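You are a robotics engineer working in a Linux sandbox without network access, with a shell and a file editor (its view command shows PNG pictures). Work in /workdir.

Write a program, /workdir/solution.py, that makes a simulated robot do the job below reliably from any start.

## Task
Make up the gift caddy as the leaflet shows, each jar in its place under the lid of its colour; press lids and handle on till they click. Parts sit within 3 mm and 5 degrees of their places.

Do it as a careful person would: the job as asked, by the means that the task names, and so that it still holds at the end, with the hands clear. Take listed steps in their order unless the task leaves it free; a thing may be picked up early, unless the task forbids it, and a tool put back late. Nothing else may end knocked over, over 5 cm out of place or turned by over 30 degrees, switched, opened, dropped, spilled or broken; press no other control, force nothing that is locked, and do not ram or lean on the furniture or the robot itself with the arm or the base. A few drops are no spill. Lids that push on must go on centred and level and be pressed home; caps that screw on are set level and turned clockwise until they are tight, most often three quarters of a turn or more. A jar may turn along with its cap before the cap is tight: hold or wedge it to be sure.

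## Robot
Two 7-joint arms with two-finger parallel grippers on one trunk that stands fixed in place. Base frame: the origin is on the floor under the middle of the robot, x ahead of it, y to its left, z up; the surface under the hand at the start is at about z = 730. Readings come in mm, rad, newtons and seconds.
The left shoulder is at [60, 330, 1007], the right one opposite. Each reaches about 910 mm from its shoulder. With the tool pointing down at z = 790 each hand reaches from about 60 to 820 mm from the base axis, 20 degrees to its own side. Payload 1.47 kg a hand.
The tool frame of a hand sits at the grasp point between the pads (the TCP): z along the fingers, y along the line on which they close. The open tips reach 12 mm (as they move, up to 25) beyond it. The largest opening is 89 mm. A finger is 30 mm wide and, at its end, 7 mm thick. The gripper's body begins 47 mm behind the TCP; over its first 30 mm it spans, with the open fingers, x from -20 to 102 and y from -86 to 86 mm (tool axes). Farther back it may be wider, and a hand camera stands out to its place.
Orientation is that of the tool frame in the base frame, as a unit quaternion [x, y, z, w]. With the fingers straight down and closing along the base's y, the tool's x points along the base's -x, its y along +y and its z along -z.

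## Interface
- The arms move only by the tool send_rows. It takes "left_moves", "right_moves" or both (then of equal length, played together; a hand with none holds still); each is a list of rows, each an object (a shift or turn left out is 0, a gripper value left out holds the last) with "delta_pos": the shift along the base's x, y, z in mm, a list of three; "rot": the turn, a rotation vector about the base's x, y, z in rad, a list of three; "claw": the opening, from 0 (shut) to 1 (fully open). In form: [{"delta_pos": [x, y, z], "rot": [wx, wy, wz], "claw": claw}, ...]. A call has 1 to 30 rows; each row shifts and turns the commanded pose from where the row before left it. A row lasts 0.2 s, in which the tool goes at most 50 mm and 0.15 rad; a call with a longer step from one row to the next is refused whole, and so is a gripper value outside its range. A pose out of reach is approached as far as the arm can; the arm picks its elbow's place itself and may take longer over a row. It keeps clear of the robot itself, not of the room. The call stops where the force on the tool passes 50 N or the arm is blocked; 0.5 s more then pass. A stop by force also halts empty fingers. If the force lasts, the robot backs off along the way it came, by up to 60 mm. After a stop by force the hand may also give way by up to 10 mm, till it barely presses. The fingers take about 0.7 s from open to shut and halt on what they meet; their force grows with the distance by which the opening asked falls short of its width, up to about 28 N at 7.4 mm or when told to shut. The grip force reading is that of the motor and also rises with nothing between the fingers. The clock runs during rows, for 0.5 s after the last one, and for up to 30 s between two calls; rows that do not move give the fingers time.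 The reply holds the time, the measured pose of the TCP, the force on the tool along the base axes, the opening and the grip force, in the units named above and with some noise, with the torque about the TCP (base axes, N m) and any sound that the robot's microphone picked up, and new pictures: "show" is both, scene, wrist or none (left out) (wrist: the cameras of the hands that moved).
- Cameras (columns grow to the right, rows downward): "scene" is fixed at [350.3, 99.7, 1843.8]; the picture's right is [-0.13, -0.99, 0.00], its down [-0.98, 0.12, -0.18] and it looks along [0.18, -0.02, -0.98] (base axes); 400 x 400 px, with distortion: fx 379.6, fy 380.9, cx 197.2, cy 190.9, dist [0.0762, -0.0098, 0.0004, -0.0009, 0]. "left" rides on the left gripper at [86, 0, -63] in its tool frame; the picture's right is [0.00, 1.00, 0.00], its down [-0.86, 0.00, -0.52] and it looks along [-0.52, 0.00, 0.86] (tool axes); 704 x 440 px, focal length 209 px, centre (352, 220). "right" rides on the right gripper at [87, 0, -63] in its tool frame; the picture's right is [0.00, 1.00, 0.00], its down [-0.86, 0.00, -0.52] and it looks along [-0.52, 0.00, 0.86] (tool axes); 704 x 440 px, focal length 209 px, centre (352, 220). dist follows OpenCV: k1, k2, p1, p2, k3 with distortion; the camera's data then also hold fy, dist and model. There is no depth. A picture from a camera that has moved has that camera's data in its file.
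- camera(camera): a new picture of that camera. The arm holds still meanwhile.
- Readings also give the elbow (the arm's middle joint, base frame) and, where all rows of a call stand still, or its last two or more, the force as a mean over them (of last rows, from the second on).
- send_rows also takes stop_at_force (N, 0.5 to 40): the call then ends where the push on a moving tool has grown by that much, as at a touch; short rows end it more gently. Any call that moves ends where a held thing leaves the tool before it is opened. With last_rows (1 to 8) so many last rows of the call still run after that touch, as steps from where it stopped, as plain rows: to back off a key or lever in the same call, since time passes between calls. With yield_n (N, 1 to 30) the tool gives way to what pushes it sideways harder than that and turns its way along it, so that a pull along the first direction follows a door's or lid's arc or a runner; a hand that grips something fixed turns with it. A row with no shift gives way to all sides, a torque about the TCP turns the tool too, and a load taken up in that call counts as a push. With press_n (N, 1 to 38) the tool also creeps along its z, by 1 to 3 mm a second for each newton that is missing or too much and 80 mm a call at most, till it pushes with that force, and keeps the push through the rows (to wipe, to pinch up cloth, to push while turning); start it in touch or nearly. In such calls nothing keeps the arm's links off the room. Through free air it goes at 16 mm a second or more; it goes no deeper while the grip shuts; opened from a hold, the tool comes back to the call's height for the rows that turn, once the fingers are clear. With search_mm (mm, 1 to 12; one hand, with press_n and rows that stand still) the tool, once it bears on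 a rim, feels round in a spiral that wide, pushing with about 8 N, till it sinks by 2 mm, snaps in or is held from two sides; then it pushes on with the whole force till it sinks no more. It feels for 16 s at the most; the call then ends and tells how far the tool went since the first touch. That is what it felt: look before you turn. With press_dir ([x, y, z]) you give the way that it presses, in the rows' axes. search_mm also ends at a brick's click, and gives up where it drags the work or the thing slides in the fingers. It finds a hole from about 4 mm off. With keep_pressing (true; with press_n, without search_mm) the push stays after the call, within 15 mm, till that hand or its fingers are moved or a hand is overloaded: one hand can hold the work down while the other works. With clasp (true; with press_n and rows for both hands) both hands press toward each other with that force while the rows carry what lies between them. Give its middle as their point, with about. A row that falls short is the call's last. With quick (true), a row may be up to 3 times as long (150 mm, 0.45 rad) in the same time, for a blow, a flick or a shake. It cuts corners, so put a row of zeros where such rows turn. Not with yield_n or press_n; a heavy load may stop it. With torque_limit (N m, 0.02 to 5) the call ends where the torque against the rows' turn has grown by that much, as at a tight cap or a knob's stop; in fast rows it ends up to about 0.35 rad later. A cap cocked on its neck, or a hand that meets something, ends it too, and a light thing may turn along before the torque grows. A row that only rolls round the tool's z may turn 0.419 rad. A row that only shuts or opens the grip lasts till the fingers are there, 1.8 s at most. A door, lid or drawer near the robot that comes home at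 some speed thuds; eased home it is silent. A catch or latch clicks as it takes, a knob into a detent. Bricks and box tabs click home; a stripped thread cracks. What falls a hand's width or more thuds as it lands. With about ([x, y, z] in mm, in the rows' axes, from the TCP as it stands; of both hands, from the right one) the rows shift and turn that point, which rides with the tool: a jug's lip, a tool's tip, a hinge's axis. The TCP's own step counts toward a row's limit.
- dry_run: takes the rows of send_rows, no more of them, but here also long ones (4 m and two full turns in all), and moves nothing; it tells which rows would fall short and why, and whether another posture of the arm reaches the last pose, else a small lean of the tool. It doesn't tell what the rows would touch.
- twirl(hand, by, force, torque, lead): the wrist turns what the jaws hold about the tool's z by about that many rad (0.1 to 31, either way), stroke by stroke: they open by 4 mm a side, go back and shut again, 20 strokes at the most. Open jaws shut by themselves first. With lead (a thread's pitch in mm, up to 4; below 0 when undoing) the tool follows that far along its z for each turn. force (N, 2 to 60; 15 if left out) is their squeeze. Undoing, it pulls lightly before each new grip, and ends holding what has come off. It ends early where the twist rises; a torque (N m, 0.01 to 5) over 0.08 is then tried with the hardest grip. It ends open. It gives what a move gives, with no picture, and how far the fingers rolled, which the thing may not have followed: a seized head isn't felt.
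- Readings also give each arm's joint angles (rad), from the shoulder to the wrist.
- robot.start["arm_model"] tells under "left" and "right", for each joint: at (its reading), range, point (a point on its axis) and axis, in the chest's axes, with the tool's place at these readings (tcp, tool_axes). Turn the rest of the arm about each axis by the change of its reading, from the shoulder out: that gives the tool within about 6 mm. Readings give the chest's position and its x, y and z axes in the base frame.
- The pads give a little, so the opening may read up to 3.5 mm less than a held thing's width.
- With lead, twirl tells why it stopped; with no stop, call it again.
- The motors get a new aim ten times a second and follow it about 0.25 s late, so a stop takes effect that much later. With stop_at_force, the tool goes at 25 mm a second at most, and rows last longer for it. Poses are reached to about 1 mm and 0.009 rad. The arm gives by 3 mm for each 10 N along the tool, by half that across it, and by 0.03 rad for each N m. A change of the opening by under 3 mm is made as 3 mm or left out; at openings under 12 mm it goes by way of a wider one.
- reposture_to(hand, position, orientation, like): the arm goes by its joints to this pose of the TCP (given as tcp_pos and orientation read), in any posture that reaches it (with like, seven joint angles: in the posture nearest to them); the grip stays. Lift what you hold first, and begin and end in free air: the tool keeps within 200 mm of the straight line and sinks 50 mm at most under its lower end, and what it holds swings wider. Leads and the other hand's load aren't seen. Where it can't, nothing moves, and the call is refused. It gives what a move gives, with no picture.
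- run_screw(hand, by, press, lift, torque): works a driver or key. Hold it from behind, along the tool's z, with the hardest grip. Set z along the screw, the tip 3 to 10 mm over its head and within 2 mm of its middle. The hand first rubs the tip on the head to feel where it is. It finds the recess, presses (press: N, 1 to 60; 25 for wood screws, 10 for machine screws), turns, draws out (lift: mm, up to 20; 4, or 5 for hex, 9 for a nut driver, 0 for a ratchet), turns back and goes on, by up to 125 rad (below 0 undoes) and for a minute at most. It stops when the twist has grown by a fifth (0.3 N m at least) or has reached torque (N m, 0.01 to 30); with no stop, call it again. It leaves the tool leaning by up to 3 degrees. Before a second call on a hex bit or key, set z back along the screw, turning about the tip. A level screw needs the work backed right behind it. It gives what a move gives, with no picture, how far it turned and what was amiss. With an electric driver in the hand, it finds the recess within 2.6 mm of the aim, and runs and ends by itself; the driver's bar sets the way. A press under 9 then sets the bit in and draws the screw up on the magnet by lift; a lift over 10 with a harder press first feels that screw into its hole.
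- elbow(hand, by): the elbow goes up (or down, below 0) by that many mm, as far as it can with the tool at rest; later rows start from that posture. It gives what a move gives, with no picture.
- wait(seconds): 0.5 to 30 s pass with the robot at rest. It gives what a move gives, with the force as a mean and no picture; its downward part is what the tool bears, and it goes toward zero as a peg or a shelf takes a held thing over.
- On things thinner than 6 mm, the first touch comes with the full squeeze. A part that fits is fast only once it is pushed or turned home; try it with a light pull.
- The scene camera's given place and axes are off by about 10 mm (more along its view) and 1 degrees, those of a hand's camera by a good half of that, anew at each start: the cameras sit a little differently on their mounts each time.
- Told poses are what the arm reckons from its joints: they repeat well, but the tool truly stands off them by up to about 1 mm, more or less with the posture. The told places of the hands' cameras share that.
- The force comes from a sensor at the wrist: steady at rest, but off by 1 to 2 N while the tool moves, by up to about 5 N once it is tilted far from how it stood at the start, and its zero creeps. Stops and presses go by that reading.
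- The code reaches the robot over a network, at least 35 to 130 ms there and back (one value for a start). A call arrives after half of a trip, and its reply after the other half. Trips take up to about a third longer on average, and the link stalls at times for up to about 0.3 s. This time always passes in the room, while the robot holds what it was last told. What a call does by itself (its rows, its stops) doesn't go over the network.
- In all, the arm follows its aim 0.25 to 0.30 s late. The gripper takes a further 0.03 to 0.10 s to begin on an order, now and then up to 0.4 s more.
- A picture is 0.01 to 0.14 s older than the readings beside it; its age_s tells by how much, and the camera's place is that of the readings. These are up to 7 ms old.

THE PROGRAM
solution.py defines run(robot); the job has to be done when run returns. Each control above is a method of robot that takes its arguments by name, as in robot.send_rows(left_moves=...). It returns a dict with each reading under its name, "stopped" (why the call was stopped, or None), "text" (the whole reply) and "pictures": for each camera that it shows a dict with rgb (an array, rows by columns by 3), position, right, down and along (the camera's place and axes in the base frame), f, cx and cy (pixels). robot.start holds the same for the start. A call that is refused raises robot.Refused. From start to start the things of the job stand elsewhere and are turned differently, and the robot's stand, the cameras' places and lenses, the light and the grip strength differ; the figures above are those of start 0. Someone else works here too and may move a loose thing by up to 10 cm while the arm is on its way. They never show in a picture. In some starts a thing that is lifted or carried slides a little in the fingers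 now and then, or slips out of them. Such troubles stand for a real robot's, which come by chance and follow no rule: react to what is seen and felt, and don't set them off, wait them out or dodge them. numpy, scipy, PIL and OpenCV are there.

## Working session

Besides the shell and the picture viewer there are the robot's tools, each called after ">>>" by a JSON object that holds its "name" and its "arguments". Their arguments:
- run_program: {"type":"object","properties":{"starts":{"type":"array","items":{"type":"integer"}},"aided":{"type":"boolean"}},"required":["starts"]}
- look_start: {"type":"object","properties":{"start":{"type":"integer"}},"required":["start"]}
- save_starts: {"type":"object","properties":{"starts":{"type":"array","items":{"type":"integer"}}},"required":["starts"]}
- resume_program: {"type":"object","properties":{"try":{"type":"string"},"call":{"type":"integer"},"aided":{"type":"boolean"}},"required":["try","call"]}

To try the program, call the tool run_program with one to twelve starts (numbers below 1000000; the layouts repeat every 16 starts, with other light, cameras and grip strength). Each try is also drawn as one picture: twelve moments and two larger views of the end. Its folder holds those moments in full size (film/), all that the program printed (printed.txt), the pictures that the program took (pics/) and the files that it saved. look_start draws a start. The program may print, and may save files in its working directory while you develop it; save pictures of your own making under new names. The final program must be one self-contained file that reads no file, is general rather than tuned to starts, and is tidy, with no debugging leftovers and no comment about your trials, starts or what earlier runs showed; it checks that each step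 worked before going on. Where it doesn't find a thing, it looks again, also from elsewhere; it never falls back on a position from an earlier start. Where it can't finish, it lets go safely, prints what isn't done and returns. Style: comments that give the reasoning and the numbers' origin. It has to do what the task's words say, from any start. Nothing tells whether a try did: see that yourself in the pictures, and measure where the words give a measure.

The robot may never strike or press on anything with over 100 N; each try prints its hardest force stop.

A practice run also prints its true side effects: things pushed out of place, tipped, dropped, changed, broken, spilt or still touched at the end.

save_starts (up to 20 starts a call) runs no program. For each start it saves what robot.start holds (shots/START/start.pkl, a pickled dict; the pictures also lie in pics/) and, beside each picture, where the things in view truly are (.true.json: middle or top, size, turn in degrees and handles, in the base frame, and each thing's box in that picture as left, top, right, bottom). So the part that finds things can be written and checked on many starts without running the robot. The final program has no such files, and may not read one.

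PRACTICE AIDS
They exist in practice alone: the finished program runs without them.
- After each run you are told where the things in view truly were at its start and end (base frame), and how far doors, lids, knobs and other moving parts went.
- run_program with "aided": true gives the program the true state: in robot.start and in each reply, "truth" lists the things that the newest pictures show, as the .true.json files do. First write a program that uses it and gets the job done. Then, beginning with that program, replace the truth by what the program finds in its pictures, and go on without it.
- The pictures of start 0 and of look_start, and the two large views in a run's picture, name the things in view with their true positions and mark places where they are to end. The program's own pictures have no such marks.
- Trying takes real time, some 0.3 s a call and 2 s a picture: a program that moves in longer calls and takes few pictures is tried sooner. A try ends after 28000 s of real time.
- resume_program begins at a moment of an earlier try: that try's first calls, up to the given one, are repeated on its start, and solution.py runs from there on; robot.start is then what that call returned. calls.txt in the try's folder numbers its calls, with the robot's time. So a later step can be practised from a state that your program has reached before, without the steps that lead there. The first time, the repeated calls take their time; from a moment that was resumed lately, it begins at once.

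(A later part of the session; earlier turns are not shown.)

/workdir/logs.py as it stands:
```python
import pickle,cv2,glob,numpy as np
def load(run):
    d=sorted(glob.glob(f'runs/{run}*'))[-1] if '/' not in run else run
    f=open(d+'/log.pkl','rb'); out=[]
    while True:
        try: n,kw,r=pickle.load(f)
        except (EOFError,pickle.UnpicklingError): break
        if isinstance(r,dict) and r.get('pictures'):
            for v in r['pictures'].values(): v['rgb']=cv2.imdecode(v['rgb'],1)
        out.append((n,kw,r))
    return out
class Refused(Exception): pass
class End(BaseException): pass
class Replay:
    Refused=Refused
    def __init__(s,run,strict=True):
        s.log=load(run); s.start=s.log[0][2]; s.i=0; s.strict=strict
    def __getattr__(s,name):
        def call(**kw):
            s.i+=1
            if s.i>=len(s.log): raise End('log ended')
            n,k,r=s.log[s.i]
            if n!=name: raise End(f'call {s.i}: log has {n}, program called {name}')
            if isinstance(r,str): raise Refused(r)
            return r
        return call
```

```bash
cd /workdir; tail -60 runs/047_start113/calls.txt | cut -c1-220; cat tmp/re82.py; cat dv.py | head -80
```

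```text
381 805.0 s send_rows
382 805.9 s send_rows
383 806.7 s send_rows
384 807.6 s send_rows
385 809.1 s send_rows
386 810.2 s send_rows
387 811.4 s send_rows
388 812.3 s send_rows
389 813.4 s send_rows
390 815.1 s send_rows
391 818.4 s reposture_to
392 820.2 s send_rows
393 822.9 s send_rows
394 824.2 s send_rows
395 825.4 s send_rows
396 829.1 s send_rows
397 830.2 s send_rows
398 834.5 s reposture_to
399 835.8 s send_rows
400 836.9 s send_rows
401 842.3 s send_rows
402 845.1 s send_rows
403 846.5 s send_rows
404 852.8 s send_rows
405 853.9 s send_rows
406 855.0 s send_rows
407 856.2 s send_rows
408 857.3 s send_rows
409 858.4 s send_rows
410 862.2 s reposture_to
411 863.3 s send_rows
412 864.6 s send_rows
413 866.8 s send_rows
414 870.7 s reposture_to
415 872.0 s send_rows
416 873.2 s send_rows
417 875.7 s send_rows
418 877.0 s send_rows
419 878.2 s send_rows
420 883.4 s send_rows
421 884.4 s send_rows
422 888.4 s reposture_to
423 889.9 s send_rows
424 890.9 s send_rows
425 892.5 s send_rows
426 894.0 s send_rows
427 895.6 s send_rows
428 896.7 s send_rows
429 897.6 s send_rows
430 901.1 s send_rows
431 902.0 s send_rows
432 902.9 s send_rows
433 903.7 s send_rows
434 904.6 s send_rows
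435 905.5 s send_rows
436 906.9 s send_rows
437 908.2 s send_rows
438 909.4 s send_rows
439 913.3 s reposture_to
440 916.7 s reposture_to
import sys,glob,json,pickle,os,numpy as np,cv2
sys.path.insert(0,'.')
import lib
from lib import *
np.set_printoptions(precision=2,suppress=True,linewidth=200)
D='runs/040_start82/pics/'
class R: start=pickle.load(open('shots/82/start.pkl','rb'))
job=Job(R); told={a.side:a.mount for a in job.arms}
def pic(name):
    p=json.load(open(D+name+'.json')); p['rgb']=cv2.imread(D+name+'.png')[...,::-1].copy(); side=name.split('_')[1]
    cam=pose(p['position'],Rotation.from_matrix(np.c_[p['right'],p['down'],p['along']]).as_matrix())
    return p,cam@inverse(told[side])
names=[os.path.basename(p)[:-4] for p in sorted(glob.glob(D+'*.png'))]
views,points=[],[]
if os.path.exists('tmp/re82.pkl'): lib._restore(job,pickle.load(open('tmp/re82.pkl','rb')))
else:
    for arm in job.arms:
        P,T=zip(*[pic(n) for n in names[3:17] if arm.side in n])
        arm.mount,seen=calibrate(P,T,arm.mount); arm.white=white_of(map(arm.view,P,T)); points.append(seen); views+=map(arm.view,P,T)
    plan=Plan(views,*TOP); print(job.identify(plan,SURE))
    job.fixtures+=LEAFLET.at(find_leaflet(np.vstack(points),views,job.caddy.pose[:3,3])); job.add_wall(find_wall(plan))
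    job.ground=[Clutter(plan,job.solids()),box((200,1200),(-1500,1500),(TABLE-40,TABLE))]
    pickle.dump(lib._state(job),open('tmp/re82.pkl','wb'))
job.caddy.put(standing(705.4,69.3,TABLE,-8))
for p in job.dividers+job.jars: p.local,p.parent,p.done=p.seat,job.caddy,True
for a in job.arms: a.pose,a.joints=a.rest,a.rest_joints
lid=job.lids[0]; lid.origin=lid.pose
def V(*ns):
    out=[]
    for n in names:
        if int(n[:3]) in ns: a=job.arms['right' in n]; out.append(a.view(*pic(n)))
    return out
lib.dbg=lambda *a,**k: print(*a)
if __name__=='__main__':
  hr=Job.has_room
  def has_room(self,shape,T,*but):
    r=hr(self,shape,T,*but); pts=carry(T,shape.skin[:,:3]); g=np.min([s.distance(pts) for s in self.solids(*but)],axis=0)
    print('     room',r,T[:3,3],T[:3,2],np.percentile(g,[0,25,50,75,100])); return r
  Job.has_room=has_room
  print(job.locate(lid,Plan(V(286,288,290,293,295,297,299),*WHOLE_TOP)))
  print(job.locate(lid,Plan(V(302,304,308),*WHOLE_TOP)))
  print(job.locate(lid,Plan(V(312,315,319),*WHOLE_TOP)))
import logs,pickle,glob,numpy as np,lib
from sv import *
np.set_printoptions(precision=1,suppress=True,linewidth=190)
lib.dbg=lambda *a,**k: print('   dbg',*a)
class R:
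    Refused=Exception
def job_at(run,part,call=None):
    d=sorted(glob.glob(f'runs/{run}*'))[-1]; L=logs.load(d); st=pickle.load(open(f'{d}/state_{part:02d}.pkl','rb'))
    r=R(); r.start=dict(L[0][2],**st['start']); off=0
    if L[0][2]['t']>1:
        r.start['pictures']={h: dict(position=[0,0,0],right=X,down=Y,along=UP) for h in('left','right')}
        off=min(pickle.load(open(f,'rb'))['n'] for f in glob.glob(d+'/state_*'))
    J=Job(r); lib._restore(J,st); L=[None]*off+L
    for a in J.arms:
        if a.white is None and not off: a.white=white_of([view_at(J,L,i) for i in [i for i in range(1,45) if isinstance(L[i][2],dict) and list(L[i][2].get('pictures') or ())==[a.side]][:7]])
    for a in J.arms: a.read(L[call or st['n']][2])
    return J,L
def view_at(J,L,i):
    r=L[i][2]
    for a in J.arms: a.read(r)
    a=[a for a in J.arms if a.side in r['pictures']][0]
    return a.view(r['pictures'][a.side],a.pose,a.partner.hand())
def rows(L,i,side='left'):
    p=np.array(L[i-1][2][side+'_tcp_pos']); print('from',p)
    for row in L[i][1][side+'_moves']:
        p=p+row.get('delta_pos',0); print(p,np.degrees(row.get('rot',0)))
    r=L[i][2]; print('->',r[side+'_tcp_pos'],r[side+'_force'],r[side+'_joint angles'],r[side+'_elbow'],r['stopped'])
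KINDS=dict(jar=JARS,lid=LIDS,card=CARDS,handle=HANDLES,caddy=CADDIES)
def fits(run,key):
    d=sorted(glob.glob(f'runs/{run}*'))[-1]; L=logs.load(d); f=open(d+'/fits.pkl','rb'); out=[]
    off=0 if L[0][2]['t']<1 else min(pickle.load(open(g,'rb'))['n'] for g in glob.glob(d+'/state_*'))
    while True:
        try: r=pickle.load(f)
        except EOFError: break
        if not r['name'].endswith(key): continue
        r['views']=[View(L[n-off][2]['pictures'][side],cam,[Solid(*b) for b in blind]) for n,side,cam,blind in r['views'] if not r.update(n=n)]
        r['others']=[Solid(*b) for b in r['others']]; r['run']=run
        k=key.replace('jar','cracker'); h=dict(caddy=23,divider=20,cracker=35,lid=7,card=34,handle=72)[k]; r['mid']=np.array([-4*(k=='caddy'),0,h])
        c=[t for t in r['truth'] if k in t['name'] and (key not in('jar','lid') or r['name'].split()[0] in t['name'])]
        r['true']=min(c,key=lambda t:np.linalg.norm(carry(r['T'],r['mid'])-t['centre'])) if c else None
        out.append(r)
    return out
def redo(r,shape,spans=None):
    frame=r['T'] if r['frame'] is None else r['frame']; local=inverse(frame)@r['T']
    T,s=fit(shape.moved(local),frame,r['views'],spans or r['spans'],r['others']); T=T@local
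    return T,s,(carry(T,r['mid'])-r['true']['centre'] if r['true'] else np.full(3,np.nan))
def world(s):
    st=pickle.load(open(f'tmp/world{s}.pkl','rb')); r=R(); r.start=dict(st['first'],pictures={h: dict(position=[0,0,0],right=X,down=Y,along=UP) for h in('left','right')})
    J=Job(r); lib._restore(J,st)
    for a in J.arms: a.pose,a.joints,a.opening=a.rest,a.rest_joints,88.8
    return J
```

View /workdir/runs/047_start113/film.png

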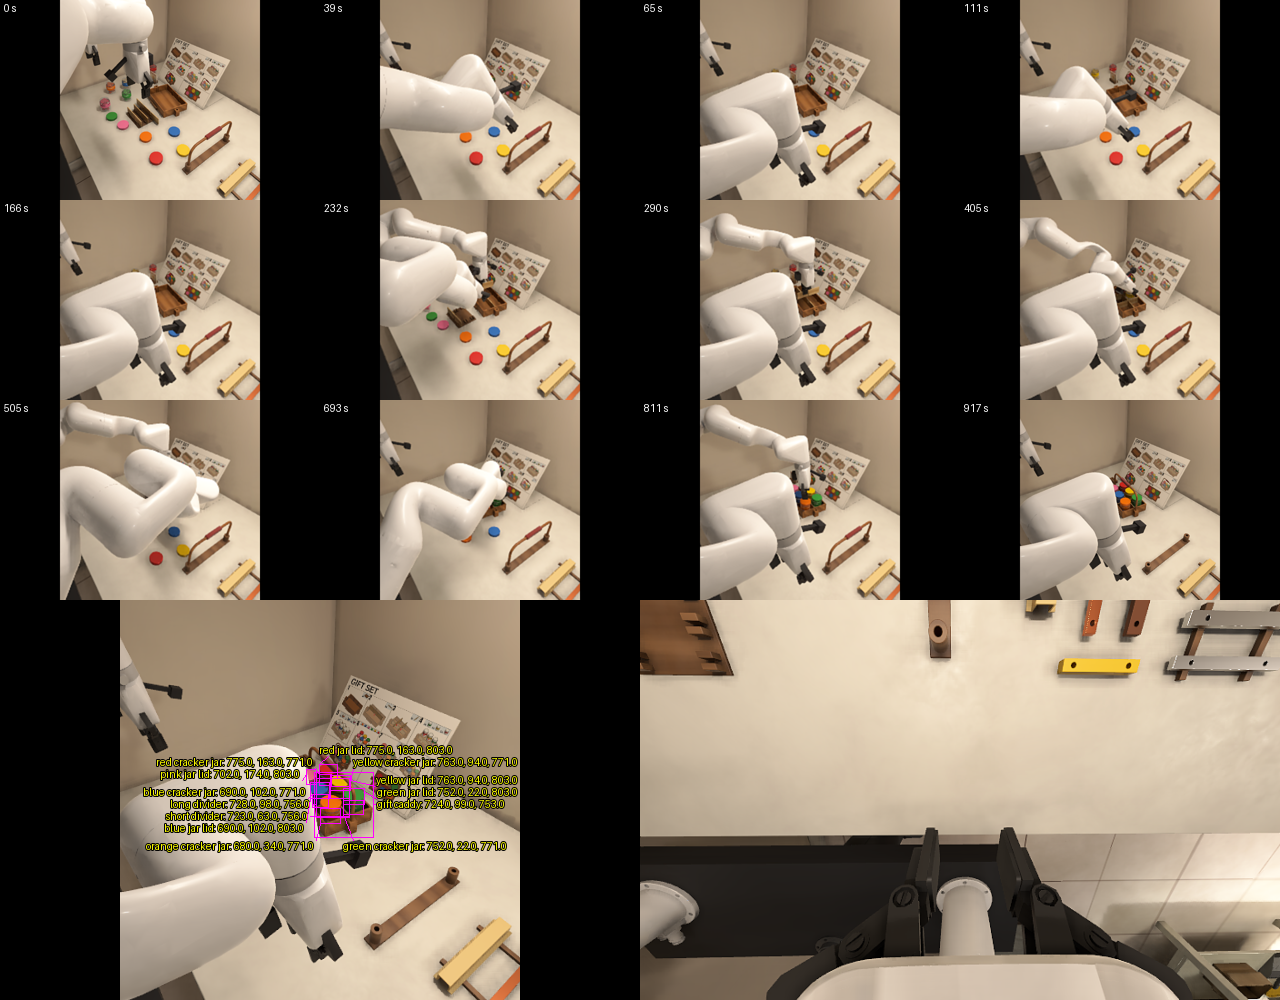

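```bash
cd /workdir; python - <<'E'
import cv2,numpy as np,glob
fs=sorted(glob.glob('runs/047_start113/pics/*.png'))[-8:]
print(fs)
ims=[cv2.imread(f) for f in fs]
for f,i in zip(fs,ims): cv2.putText(i,f.split('/')[-1],(5,20),0,0.7,(0,255,255),2)
cv2.imwrite('tmp/v.png',np.vstack([np.hstack(ims[i:i+2]) for i in range(0,8,2)]))
E
tail -75 runs/047_start113/calls.txt | tail -50 | tr '\n' ';' | cut -c1-2000; wc -l runs/047_start113/calls.txt
```

```text
['runs/047_start113/pics/441_left.png', 'runs/047_start113/pics/446_left.png', 'runs/047_start113/pics/449_right.png', 'runs/047_start113/pics/458_left.png', 'runs/047_start113/pics/459_right.png', 'runs/047_start113/pics/466_right.png', 'runs/047_start113/pics/471_right.png', 'runs/047_start113/pics/474_left.png']
391 818.4 s reposture_to;392 820.2 s send_rows;393 822.9 s send_rows;394 824.2 s send_rows;395 825.4 s send_rows;396 829.1 s send_rows;397 830.2 s send_rows;398 834.5 s reposture_to;399 835.8 s send_rows;400 836.9 s send_rows;401 842.3 s send_rows;402 845.1 s send_rows;403 846.5 s send_rows;404 852.8 s send_rows;405 853.9 s send_rows;406 855.0 s send_rows;407 856.2 s send_rows;408 857.3 s send_rows;409 858.4 s send_rows;410 862.2 s reposture_to;411 863.3 s send_rows;412 864.6 s send_rows;413 866.8 s send_rows;414 870.7 s reposture_to;415 872.0 s send_rows;416 873.2 s send_rows;417 875.7 s send_rows;418 877.0 s send_rows;419 878.2 s send_rows;420 883.4 s send_rows;421 884.4 s send_rows;422 888.4 s reposture_to;423 889.9 s send_rows;424 890.9 s send_rows;425 892.5 s send_rows;426 894.0 s send_rows;427 895.6 s send_rows;428 896.7 s send_rows;429 897.6 s send_rows;430 901.1 s send_rows;431 902.0 s send_rows;432 902.9 s send_rows;433 903.7 s send_rows;434 904.6 s send_rows;435 905.5 s send_rows;436 906.9 s send_rows;437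 908.2 s send_rows;438 909.4 s send_rows;439 913.3 s reposture_to;440 916.7 s reposture_to;
440 runs/047_start113/calls.txt
```

View /workdir/tmp/v.png

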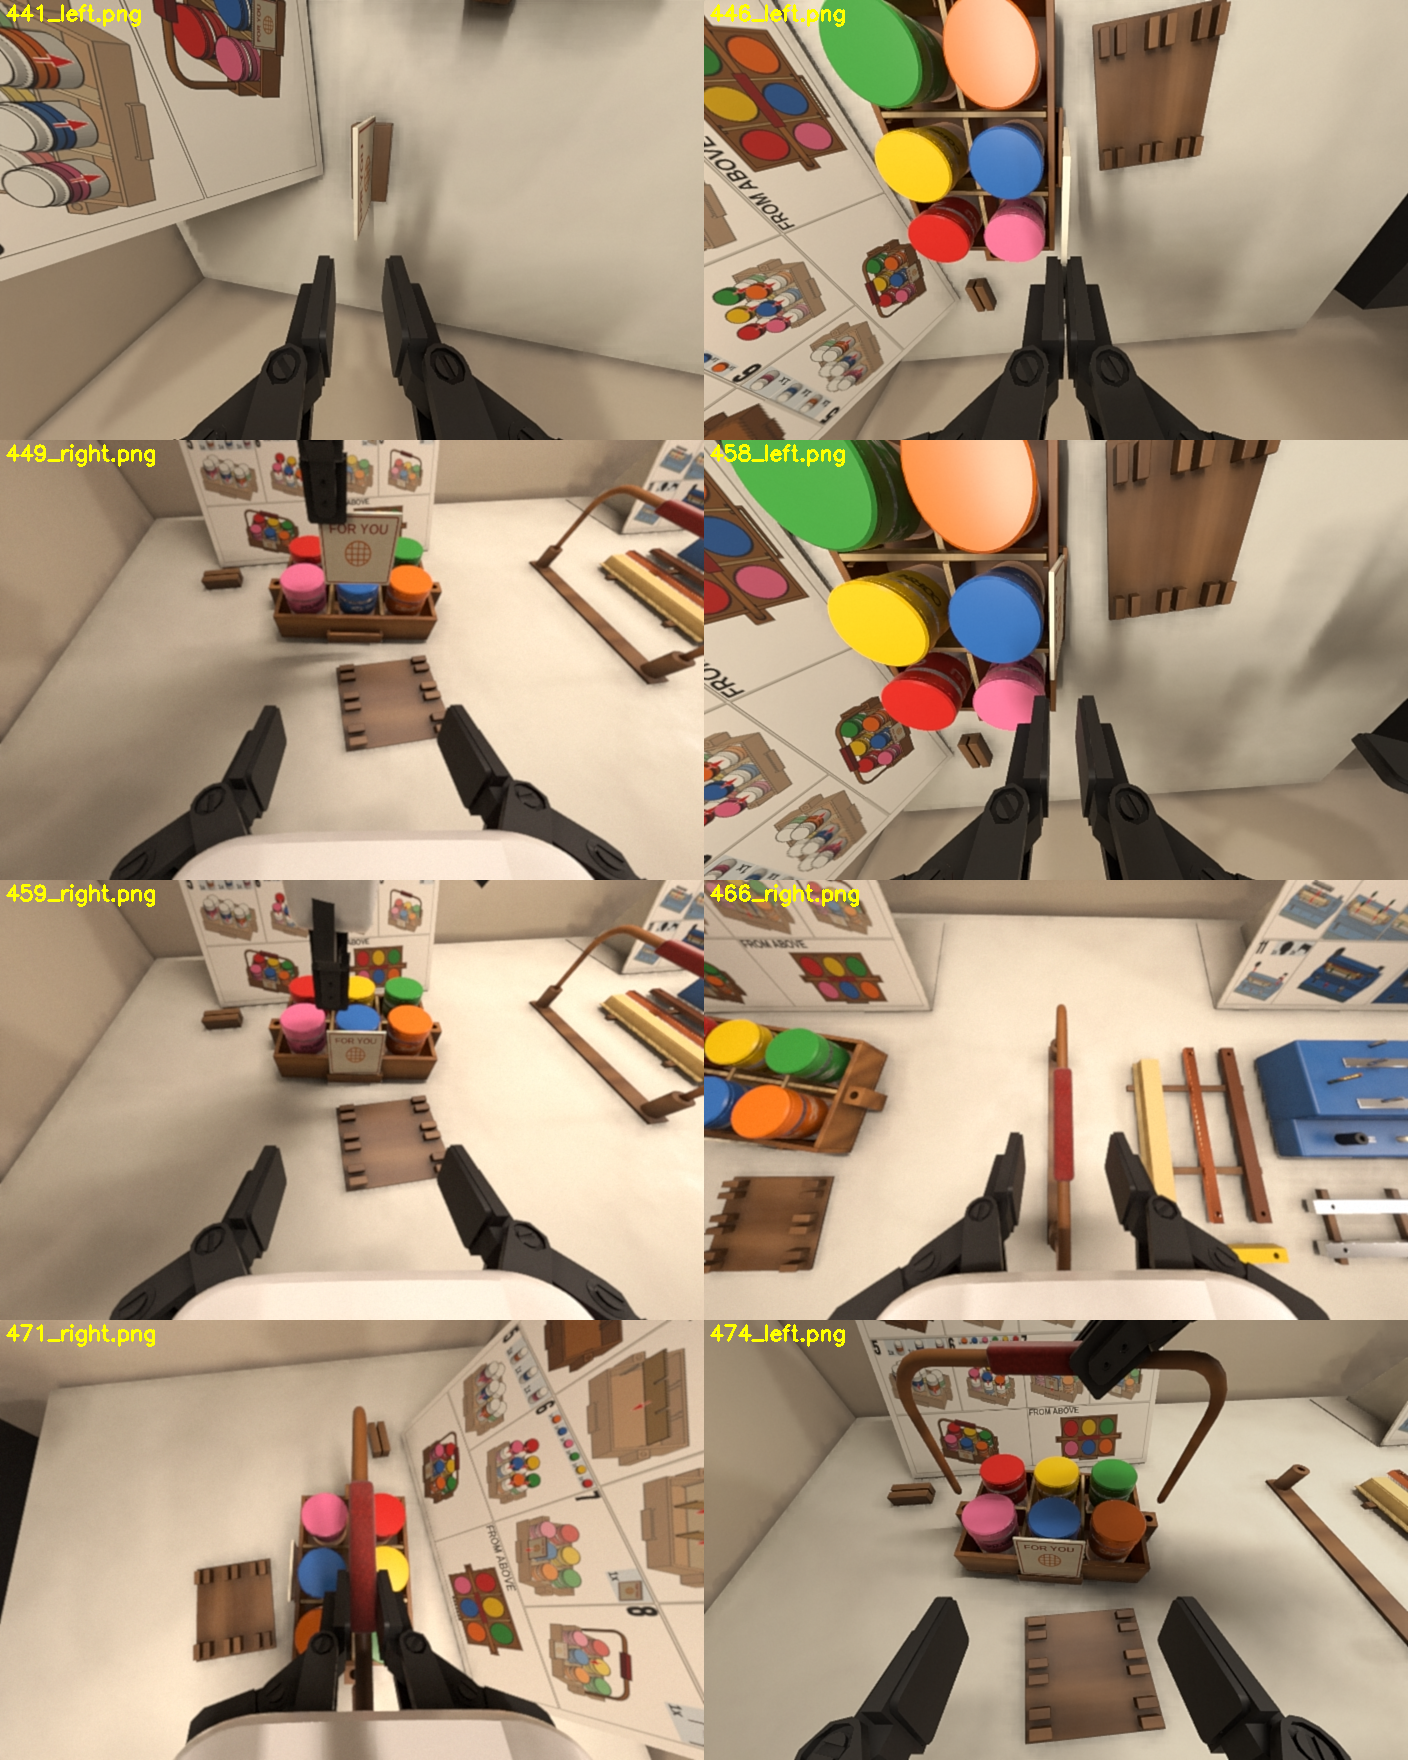

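```bash
cd /workdir; python - <<'E'
import cv2,numpy as np,glob
def crop(f,c,s=5,w=70):
    i=cv2.imread(f); x,y=c; return cv2.resize(i[y-w:y+w,x-w:x+w],None,fx=s,fy=s,interpolation=cv2.INTER_CUBIC)
D='runs/047_start113/pics/'
a=[crop(D+'459_right.png',(356,160),4),crop(D+'474_left.png',(348,225),4)]
f2=sorted(glob.glob('runs/047_start112/pics/*.png'))[-8:];print(f2)
b=[crop(f2[4],(352,170),4),crop(f2[7],(348,225),4)]
cv2.imwrite('tmp/v.png',np.vstack([np.hstack(a),np.hstack(b)]))
E
```

```text
['runs/047_start112/pics/360_left.png', 'runs/047_start112/pics/365_left.png', 'runs/047_start112/pics/368_right.png', 'runs/047_start112/pics/377_left.png', 'runs/047_start112/pics/378_right.png', 'runs/047_start112/pics/384_right.png', 'runs/047_start112/pics/389_right.png', 'runs/047_start112/pics/393_left.png']
```

View /workdir/tmp/v.png

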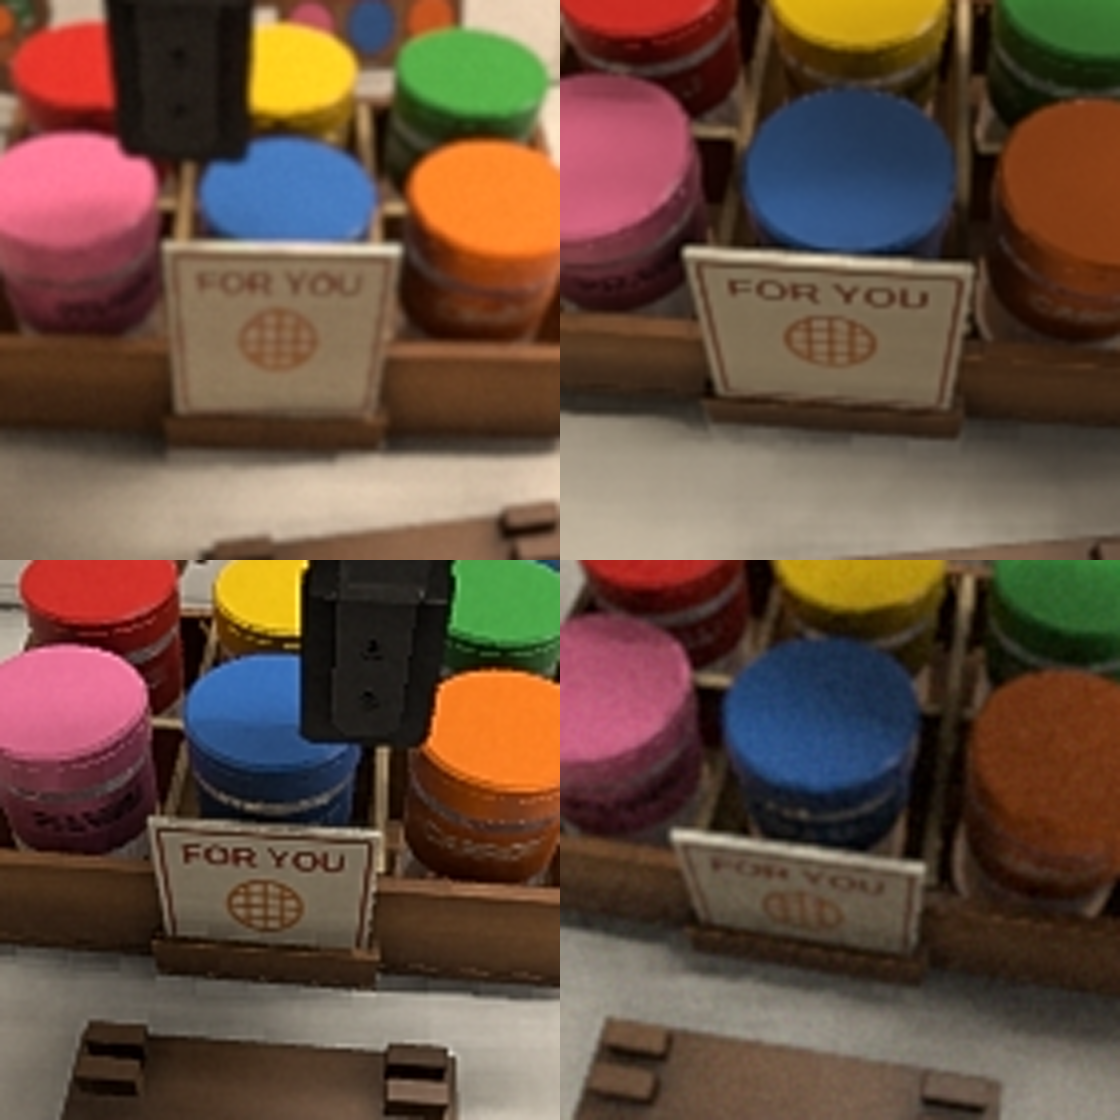

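```bash
cd /workdir; cat src/35_kit.py src/65_things.py; python build.py dev; cat build.py | head -50
```

```text
# ---------------------------------------------------------------- the kit
# Each thing's frame has its origin in the middle of its underside, z up. Flat parts and the handle
# run along their x. The caddy's x points away from its card pocket. Sizes are measured on the parts.

TABLE = 730.0
STAND_FLOOR = 4.0       # dividers, card and handle wait in stands, this far above the table


def plate(length, thick, height, notches=(), from_top=True, printed=()):
    """A flat part on edge; each notch is 5 mm wide and reaches half way through its height."""
    a, b = length / 2, thick / 2
    ends = [-a] + [x + side * 2.5 for x in notches for side in (-1, 1)] + [a]
    cut, whole = (height, 0) if from_top else (0, height)
    edges = [line((x, -b, z), (x, b, z), spacing=1) for x in (-a, a) for z in (0, height)]
    for y in (-b, b):
        edges += [line((-a, y, cut), (-a, y, whole), (a, y, whole), (a, y, cut))]
        edges += [line((x0, y, cut), (x1, y, cut)) for x0, x1 in zip(ends[::2], ends[1::2])]
        edges += [line((x, y, cut), (x, y, height / 2)) for x in ends[1:-1]]
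    return Shape([box((-a, a), (-b, b), (0, height))], edges + list(printed))


def block(x, y, z):
    """A box with all its edges."""
    posts = [line((i, j, z[0]), (i, j, z[1])) for i in x for j in y]
    return Shape([box(x, y, z)], posts + [rectangle(x, y, level) for level in z])


LONG_DIVIDER = plate(210, 4, 40, (-36, 36))
SHORT_DIVIDER = plate(138, 4, 40, (0,), from_top=False)
RACK_POSTS = 12.0
RACK = Shape([box((-65, 65), (-55, 55), (-STAND_FLOOR, 0))]
             + [box((s * 40, s * 62), (-52, 52), (0, RACK_POSTS)) for s in (1, -1)],
             [rectangle((-65, 65), (-55, 55), -2)])
RACK_SLOTS = (LONG_DIVIDER, pose((0, 40, 0))), (SHORT_DIVIDER, pose()), (SHORT_DIVIDER, pose((0, -40, 0)))
CARD = plate(70, 3, 68)                         # printed on its -y face
CARD_STAND = block((-30, 30), (-12, 12), (-STAND_FLOOR, 14.5))

FLOOR, RIM = 6.0, 46.0                          # heights of the caddy's floor and of its walls
SOCKET_Y, SOCKET_TOP = 123.0, 40.0
POCKET_FLOOR, POCKET_TOP = 4.0, 20.0
CADDY = Shape(
    [box((-76, 76), (-112, 112), (0, FLOOR))]
    + [box((s * 70, s * 76), (-112, 112), (0, RIM)) for s in (1, -1)]
    + [box((-76, 76), (s * 106, s * 112), (0, RIM)) for s in (1, -1)]
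    + [box((-11, 11), (s * 112, s * 134), (0, SOCKET_TOP)) for s in (1, -1)]
    + [box((-84, -81), (-40, 40), (0, POCKET_TOP))],
    [rectangle((-76, 76), (-112, 112), RIM), rectangle((-70, 70), (-106, 106), RIM),
     rectangle((-76, 76), (-112, 112), 0, spacing=6)]
    + [line((x, y, 0), (x, y, RIM)) for x in (-76, 76) for y in (-112, 112)]
    + [line((-11, s * 112, SOCKET_TOP), (-11, s * 134, SOCKET_TOP), (11, s * 134, SOCKET_TOP),
            (11, s * 112, SOCKET_TOP)) for s in (1, -1)]
    + [circle(5.8, SOCKET_TOP, y=s * SOCKET_Y) for s in (1, -1)])

JAR_RADIUS, JAR_HEIGHT = 27.2, 70.0
BAND = (31.0, 56.5)                             # the coloured label round the clear jar
LYING_JAR = Shape([cylinder(JAR_RADIUS, 0, 58), cylinder(24.3, 58, JAR_HEIGHT)],
                  [circle(JAR_RADIUS, z) for z in BAND] + [rod(JAR_RADIUS, (0, 0, BAND[0]), (0, 0, BAND[1]))],
                  [cylinder(JAR_RADIUS, BAND[0], BAND[1] - 0.5)])
# Its clear rim and foot show only from above.
JAR, UPTURNED_JAR = (Shape(LYING_JAR.solids, [LYING_JAR.edges, circle(radius, z, spacing=2)], LYING_JAR.opaque)
                     for radius, z in ((24.3, JAR_HEIGHT), (27, 0)))
CRACKERS = cylinder(16, 57, 58).coat(4, [2])    # where its filling is seen from above, either way up

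# A lid is 58 by 14 mm; its edges are rounded, so its outline lies a little inside that.
LID_HEIGHT = 14.0
LID = Shape([cylinder(28.2, 0, 13)], [circle(28.8, 12.8, spacing=2), circle(28.3, 0)])

BAR = 135.5                                     # height of the handle's grip


def bow(bend=34.5, wire=4.8):
    """The handle's two bent rods, each from a foot up and over to the grip."""
    arc = [(SOCKET_Y - bend + bend * np.cos(a), 0, BAR - bend + bend * np.sin(a)) for a in np.linspace(0, np.pi / 2, 5)]
    half = np.array([(SOCKET_Y, 0, 0), *arc, (43, 0, BAR)])
    sides = half, half * (-1, 1, 1)
    solids = [tube(wire, a, b) for side in sides for a, b in zip(side, side[1:])]
    edges = [rod(wire, *side) for side in sides] + [circle(wire, 0, x=side[0, 0], spacing=1.5) for side in sides]
    return Shape(solids, edges)


HANDLE = bow() + block((-43, 43), (-7.7, 7.7), (BAR - 7.7, BAR + 7.7))
HANDLE_STAND = Shape(
    [box((-140, 140), (-15, 15), (-STAND_FLOOR, 0))] + [tube(12, (x, 0, 0), (x, 0, 35.5)) for x in (-123, 123)],
    [rectangle((-140, 140), (-15, 15), -2)] + [circle(11.8, 35.5, x=x) for x in (-123, 123)])

# The leaflet's board stands in its frame's x-z plane and leans back with it.
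LEAFLET = Shape([box((-213, 213), (-3, 8), (0, 480))], [line((-210, 0, 300), (-210, 0, 4), (210, 0, 4), (210, 0, 300))])
BEHIND_LEAFLET = box((-195, 195), (7, 100), (0, 480))     # less the few mm by which its pose may be off


# ---------------------------------------------------------------- kinds of things

# A fit's support from which on a thing counts as seen, and that which will do just where it is expected.
SURE, FAINT = 0.4, 0.25


@dataclasses.dataclass
class Kind:
    shape: Shape
    levels: tuple               # heights of the level edges by which it is searched for
    width: int                  # between the pads
    gaps: tuple = ()            # the opening to come with, and the one to let go with
    grasps: list = ()           # the tool's poses in its frame
    turns: list = (pose(),)     # the turns that leave it the same
    leans: list = (pose(),)     # how it may give way when it is gripped
    half: float = 0.0           # of a flat part: half its length
    paint: np.ndarray = None    # the patches that show its colour
    sure: float = SURE          # the support with which it counts as seen, also a little off its known place
    near: float = 2.0           # within so many mm of its known place a faint support will do
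    sign: object = None         # tells from the views if a pose is right, rather than that pose flipped
    flip: np.ndarray = None
    steepest: float = 42.0      # tilted by more degrees than this, it has fallen over
    fallen: "Kind" = None       # what it is when it has fallen over
    spare: "Kind" = None        # the same thing in another grip, for getting it out of a tight spot
    lies: np.ndarray = None     # of a fallen kind: its axes when it lies flat
    rolls: tuple = (0, 180)     # of a fallen kind: the turns about its own z (degrees) that leave it the same
    righted: list = ()          # of a fallen round kind: the poses on the table to which one grip can turn it
    sink: float = 0.0           # how far the tips press on beyond the grasp, to feel the table

    @property
    def is_round(self):
        return len(self.turns) > 2

    @property
    def rests(self):
        """Some poses in which it can be set on the table as it is."""
        rest = pose() if self.lies is None else self.shape.resting(self.lies)
        return [rest] if self.is_round else [turn @ rest for turn in ANY_WAY[::3]]

    def when(self, T):
        """The kind that it is in this pose."""
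        return self.fallen.when(T) if self.fallen and tilt_of(T) > self.steepest else self

    def as_gripped(self, T):
        """The poses that it may take as the pads close on it. A flat part that leans is straightened,
        and slides up between them by as much as its foot would sink."""
        ways = [T @ lean for lean in self.leans]
        if self.lies is None and not self.is_round and tilt_of(T) > 8:
            axis, pivot = unit(np.cross(T[:3, 2], UP)), carry(T, 0.75 * self.levels[0] * UP)
            straightened = [swung(axis, share * min(tilt_of(T), 36), pivot) @ T for share in (0.5, 1)]
            ways += [way @ pose((T - way)[2, 3] / way[2, 2] * UP) for way in straightened]
        return ways

    def face_up(self, T):
        """Of the poses in which a fallen thing is the same, the one that its grasps are meant for."""
        if self.lies is None:
            return T
        return max((T @ standing(0, 0, 0, roll) for roll in self.rolls), key=lambda T: T[2, :3] @ self.lies[2])

    def right_way(self, T, views):
        if not self.sign:
            return self.face_up(T)
        return max(self.face_up(T), self.face_up(T @ self.flip), key=lambda T: self.sign(T, views))


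ANY_WAY = [standing(0, 0, 0, yaw) for yaw in range(-180, 180, 15)]
ROUND_TILTS = (-16, -8, 0, 8, 15, 22, 30, 38, 46, 53, 60)
BOTH_WAYS = [pose(), standing(0, 0, 0, 180)]


def pinches(offsets, levels, tilts, width, yaws=(0,)):
    return [pinch(x, level, yaw, tilt, width)
            for x, level, tilt, yaw in itertools.product(offsets, levels, tilts, yaws)]


# The fingers lean to reach far. On a jar they stay 2 mm above the caddy's rim, on a lid 2 mm above
# the table. A short divider is taken beside its middle, where the long one will cross it; the card
# near an end, so that the finger behind it finds room between two lids.
JARS = Kind(JAR, (JAR_HEIGHT, *BAND), 54, (78, 64), pinches([0], [RIM - FLOOR + 2], (*ROUND_TILTS, 67), 54),
            ANY_WAY, paint=cylinder(JAR_RADIUS + 0.3, *BAND).coat(4, (0, 1)), near=4)
LIDS = Kind(LID, (12.8,), 58, (80, 68), pinches([0], [2], ROUND_TILTS, 58),
            ANY_WAY, paint=cylinder(28.5, 0, LID_HEIGHT).coat(4), steepest=100,
            sign=hollow_sign, flip=swung(X, 180, LID_HEIGHT / 2 * UP))
LONG, SHORT = (
    Kind(shape, (40,), 4, (28, 20), pinches(offsets, (10, 20), (0, 12, 24, 36, 46), 4), BOTH_WAYS, half=half,
         paint=shape.solids[0].coat(4))
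    for shape, offsets, half in ((LONG_DIVIDER, (0, -58, 58), 105), (SHORT_DIVIDER, (-26, 26), 69)))
CARDS = Kind(CARD, (68,), 3, (24, 13), pinches((-28, 28), [58], (0,), 3, (0, 180)),
             leans=[swung(X, lean, 63 * UP) for lean in (0, -6, -10, -13, 6, 10, 13)], half=35,
             sign=print_sign, flip=BOTH_WAYS[1])
HANDLES = Kind(HANDLE, (BAR,), 16, (50, 40), pinches((0, -25), [BAR - 19], (0, 15, 30, 45, 55, 65, 72), 16),
               BOTH_WAYS, half=123, paint=HANDLE.solids[-1].coat(4))
# The caddy is taken by an end wall, beside the handle's socket.
WALL_PINCHES = [end @ pose(109 * Y) @ grasp for end in BOTH_WAYS
                for grasp in pinches((-34, 34), [18], (-8, -4, 0, 4, 8), 6, (0, 180))]
CADDIES = Kind(CADDY, (RIM,), 6, (30, 26), WALL_PINCHES, half=134, sure=0.5, sign=pocket_sign, flip=BOTH_WAYS[1])


def can_fall(kind, lies, where, grasps, **changes):
    """Tells how a kind is taken when it has fallen over; the grasps count from a height on its own axis."""
    grasps = [pose(where * UP, lies.T) @ grasp for grasp in grasps]
    kind.fallen = dataclasses.replace(kind, **dict(lies=lies, levels=(), turns=[pose()], grasps=grasps) | changes)


def edge_pinches(inner, outer):
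    """Grasps across a divider's long edges, beside where the other hand will take it over. They are
    also rolled, for one that lies aslant; toward its top edge only at an end and with the camera
    outward, or the other hand would find no room."""
    return [pose(axes=spin(X, roll)) @ pinch(x, level - 20 * np.sin(np.radians(abs(roll))), yaw, 0, 40)
            for roll, level in itertools.product((0, -14, 14, -28, 28), (-0.8, 0.5))
            for x, yaw in itertools.product((-outer, -inner, inner, outer), (0, 180))
            if roll <= 0 or x == (-outer if yaw else outer)]


# An edge pinch would buckle the card, so the card is taken up only where it still stands or leans.
for divider, offsets in ((LONG, (42, 88)), (SHORT, (20, 52))):
    can_fall(divider, spin(X, 90), 20, edge_pinches(*offsets), width=40, gaps=(53, 53), sink=6,
             flip=swung(X, 180, 20 * UP), sign=functools.partial(notch_sign, divider.shape))
can_fall(HANDLES, spin(X, 90), BAR, pinches((-25, 25), [-5], (0, 15, 30), 16, (0, 180)), gaps=(36, 36))
can_fall(JARS, spin(Y, 90), 38, pinches((0, -12), [-15], (0, -10, -20, -32, -44, 15, 30), 54, (0, 180)),
         shape=LYING_JAR, gaps=(74, 68), rolls=range(360), sign=foot_sign, flip=swung(X, 180, np.mean(BAND) * UP),
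         steepest=138, righted=ANY_WAY)
# What is upside down is first set on its side. A lid's top then faces the robot, from where it can be taken again.
can_fall(JARS.fallen, spin(X, 180), JAR_HEIGHT, pinches([0], [RIM - FLOOR + 2], (0, 30, 46, 58, 67, -25), 54),
         shape=UPTURNED_JAR, gaps=JARS.gaps, turns=ANY_WAY, rolls=[0], sign=None, righted=JARS.fallen.rests)
can_fall(LIDS, spin(X, 180), LID_HEIGHT, pinches([0], [2], (0, 30, 46, 58, -25), 58), turns=ANY_WAY,
         righted=[turn @ LID.resting(spin(Y, -90), 0.8) for turn in ANY_WAY[8:17]])
# A jar that has rolled against something is taken by its ends. The pads reach 17 mm past its axis,
# so that they bear on the rim of its mouth.
JARS.fallen.spare = dataclasses.replace(JARS.fallen, width=70, gaps=(88, 82), grasps=[
    pose(JAR_HEIGHT / 2 * UP, spin(Y, 90).T @ tool_axes(yaw, tilt)) @ pose((17 - tip_length(70)) * UP)
    for yaw in (90, -90) for tilt in (0, 15, 30, 45, 58, -15)])


class Thing:
    """A part of the kit. It stands by itself, or rides with a parent: a hand, the caddy, a jar."""

    def __init__(self, name, kind, seat=None, colour=None):
        self.name, self.seat, self.colour = name, seat, colour
        self.kind = self.upright_kind = kind
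        self.parent, self.local, self.origin = None, None, None
        self.lost = self.done = False
        self.futile = []        # the directions in which it has been dragged in vain

    @property
    def pose(self):
        return self.parent.pose @ self.local if self.parent else self.local

    def put(self, T, parent=None):
        self.parent, self.local = parent, inverse(parent.pose) @ T if parent else T

    def lay(self, T):
        """It rests by itself in this pose, which also tells its kind."""
        self.kind, self.lost = self.upright_kind.when(T), False
        self.put(self.kind.face_up(T))

    def solids(self):
        return self.kind.shape.at(self.pose)
"""build.py [dev] [resume=RUN:PART] [extra.py ...] | final"""
import glob,sys,base64,zlib,pickle,ast
s=''.join(open(f).read() for f in sorted(glob.glob('src/*.py')))
open('lib.py','w').write(s+open('dev_log.py').read())
args=sys.argv[1:]
if 'final' in args:
    lines=s.split('\n'); kill=set()
    for node in ast.walk(ast.parse(s)):
        if isinstance(node,ast.Expr) and isinstance(node.value,ast.Call) and getattr(node.value.func,'id','')=='dbg':
            kill|=set(range(node.lineno-1,node.end_lineno))
    s='\n'.join(l for i,l in enumerate(lines) if i not in kill); assert 'dbg' not in s; compile(s,'s','exec')
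    open('solution.py','w').write(s)
elif args:
    s+=open('dev_log.py').read()
    for a in args:
        if a.startswith('resume='):
            run,k=a[7:].split(':'); d=sorted(glob.glob(f'runs/{run}*'))[-1]; b=open(f'{d}/state_{int(k):02d}.pkl','rb').read()
            s+=f"RESUME = {base64.b64encode(zlib.compress(b))!r}\n"; print(d,'call',pickle.loads(b)['n'])
        elif a.endswith('.py'): s+=open(a).read()
    open('solution.py','w').write(s)
```

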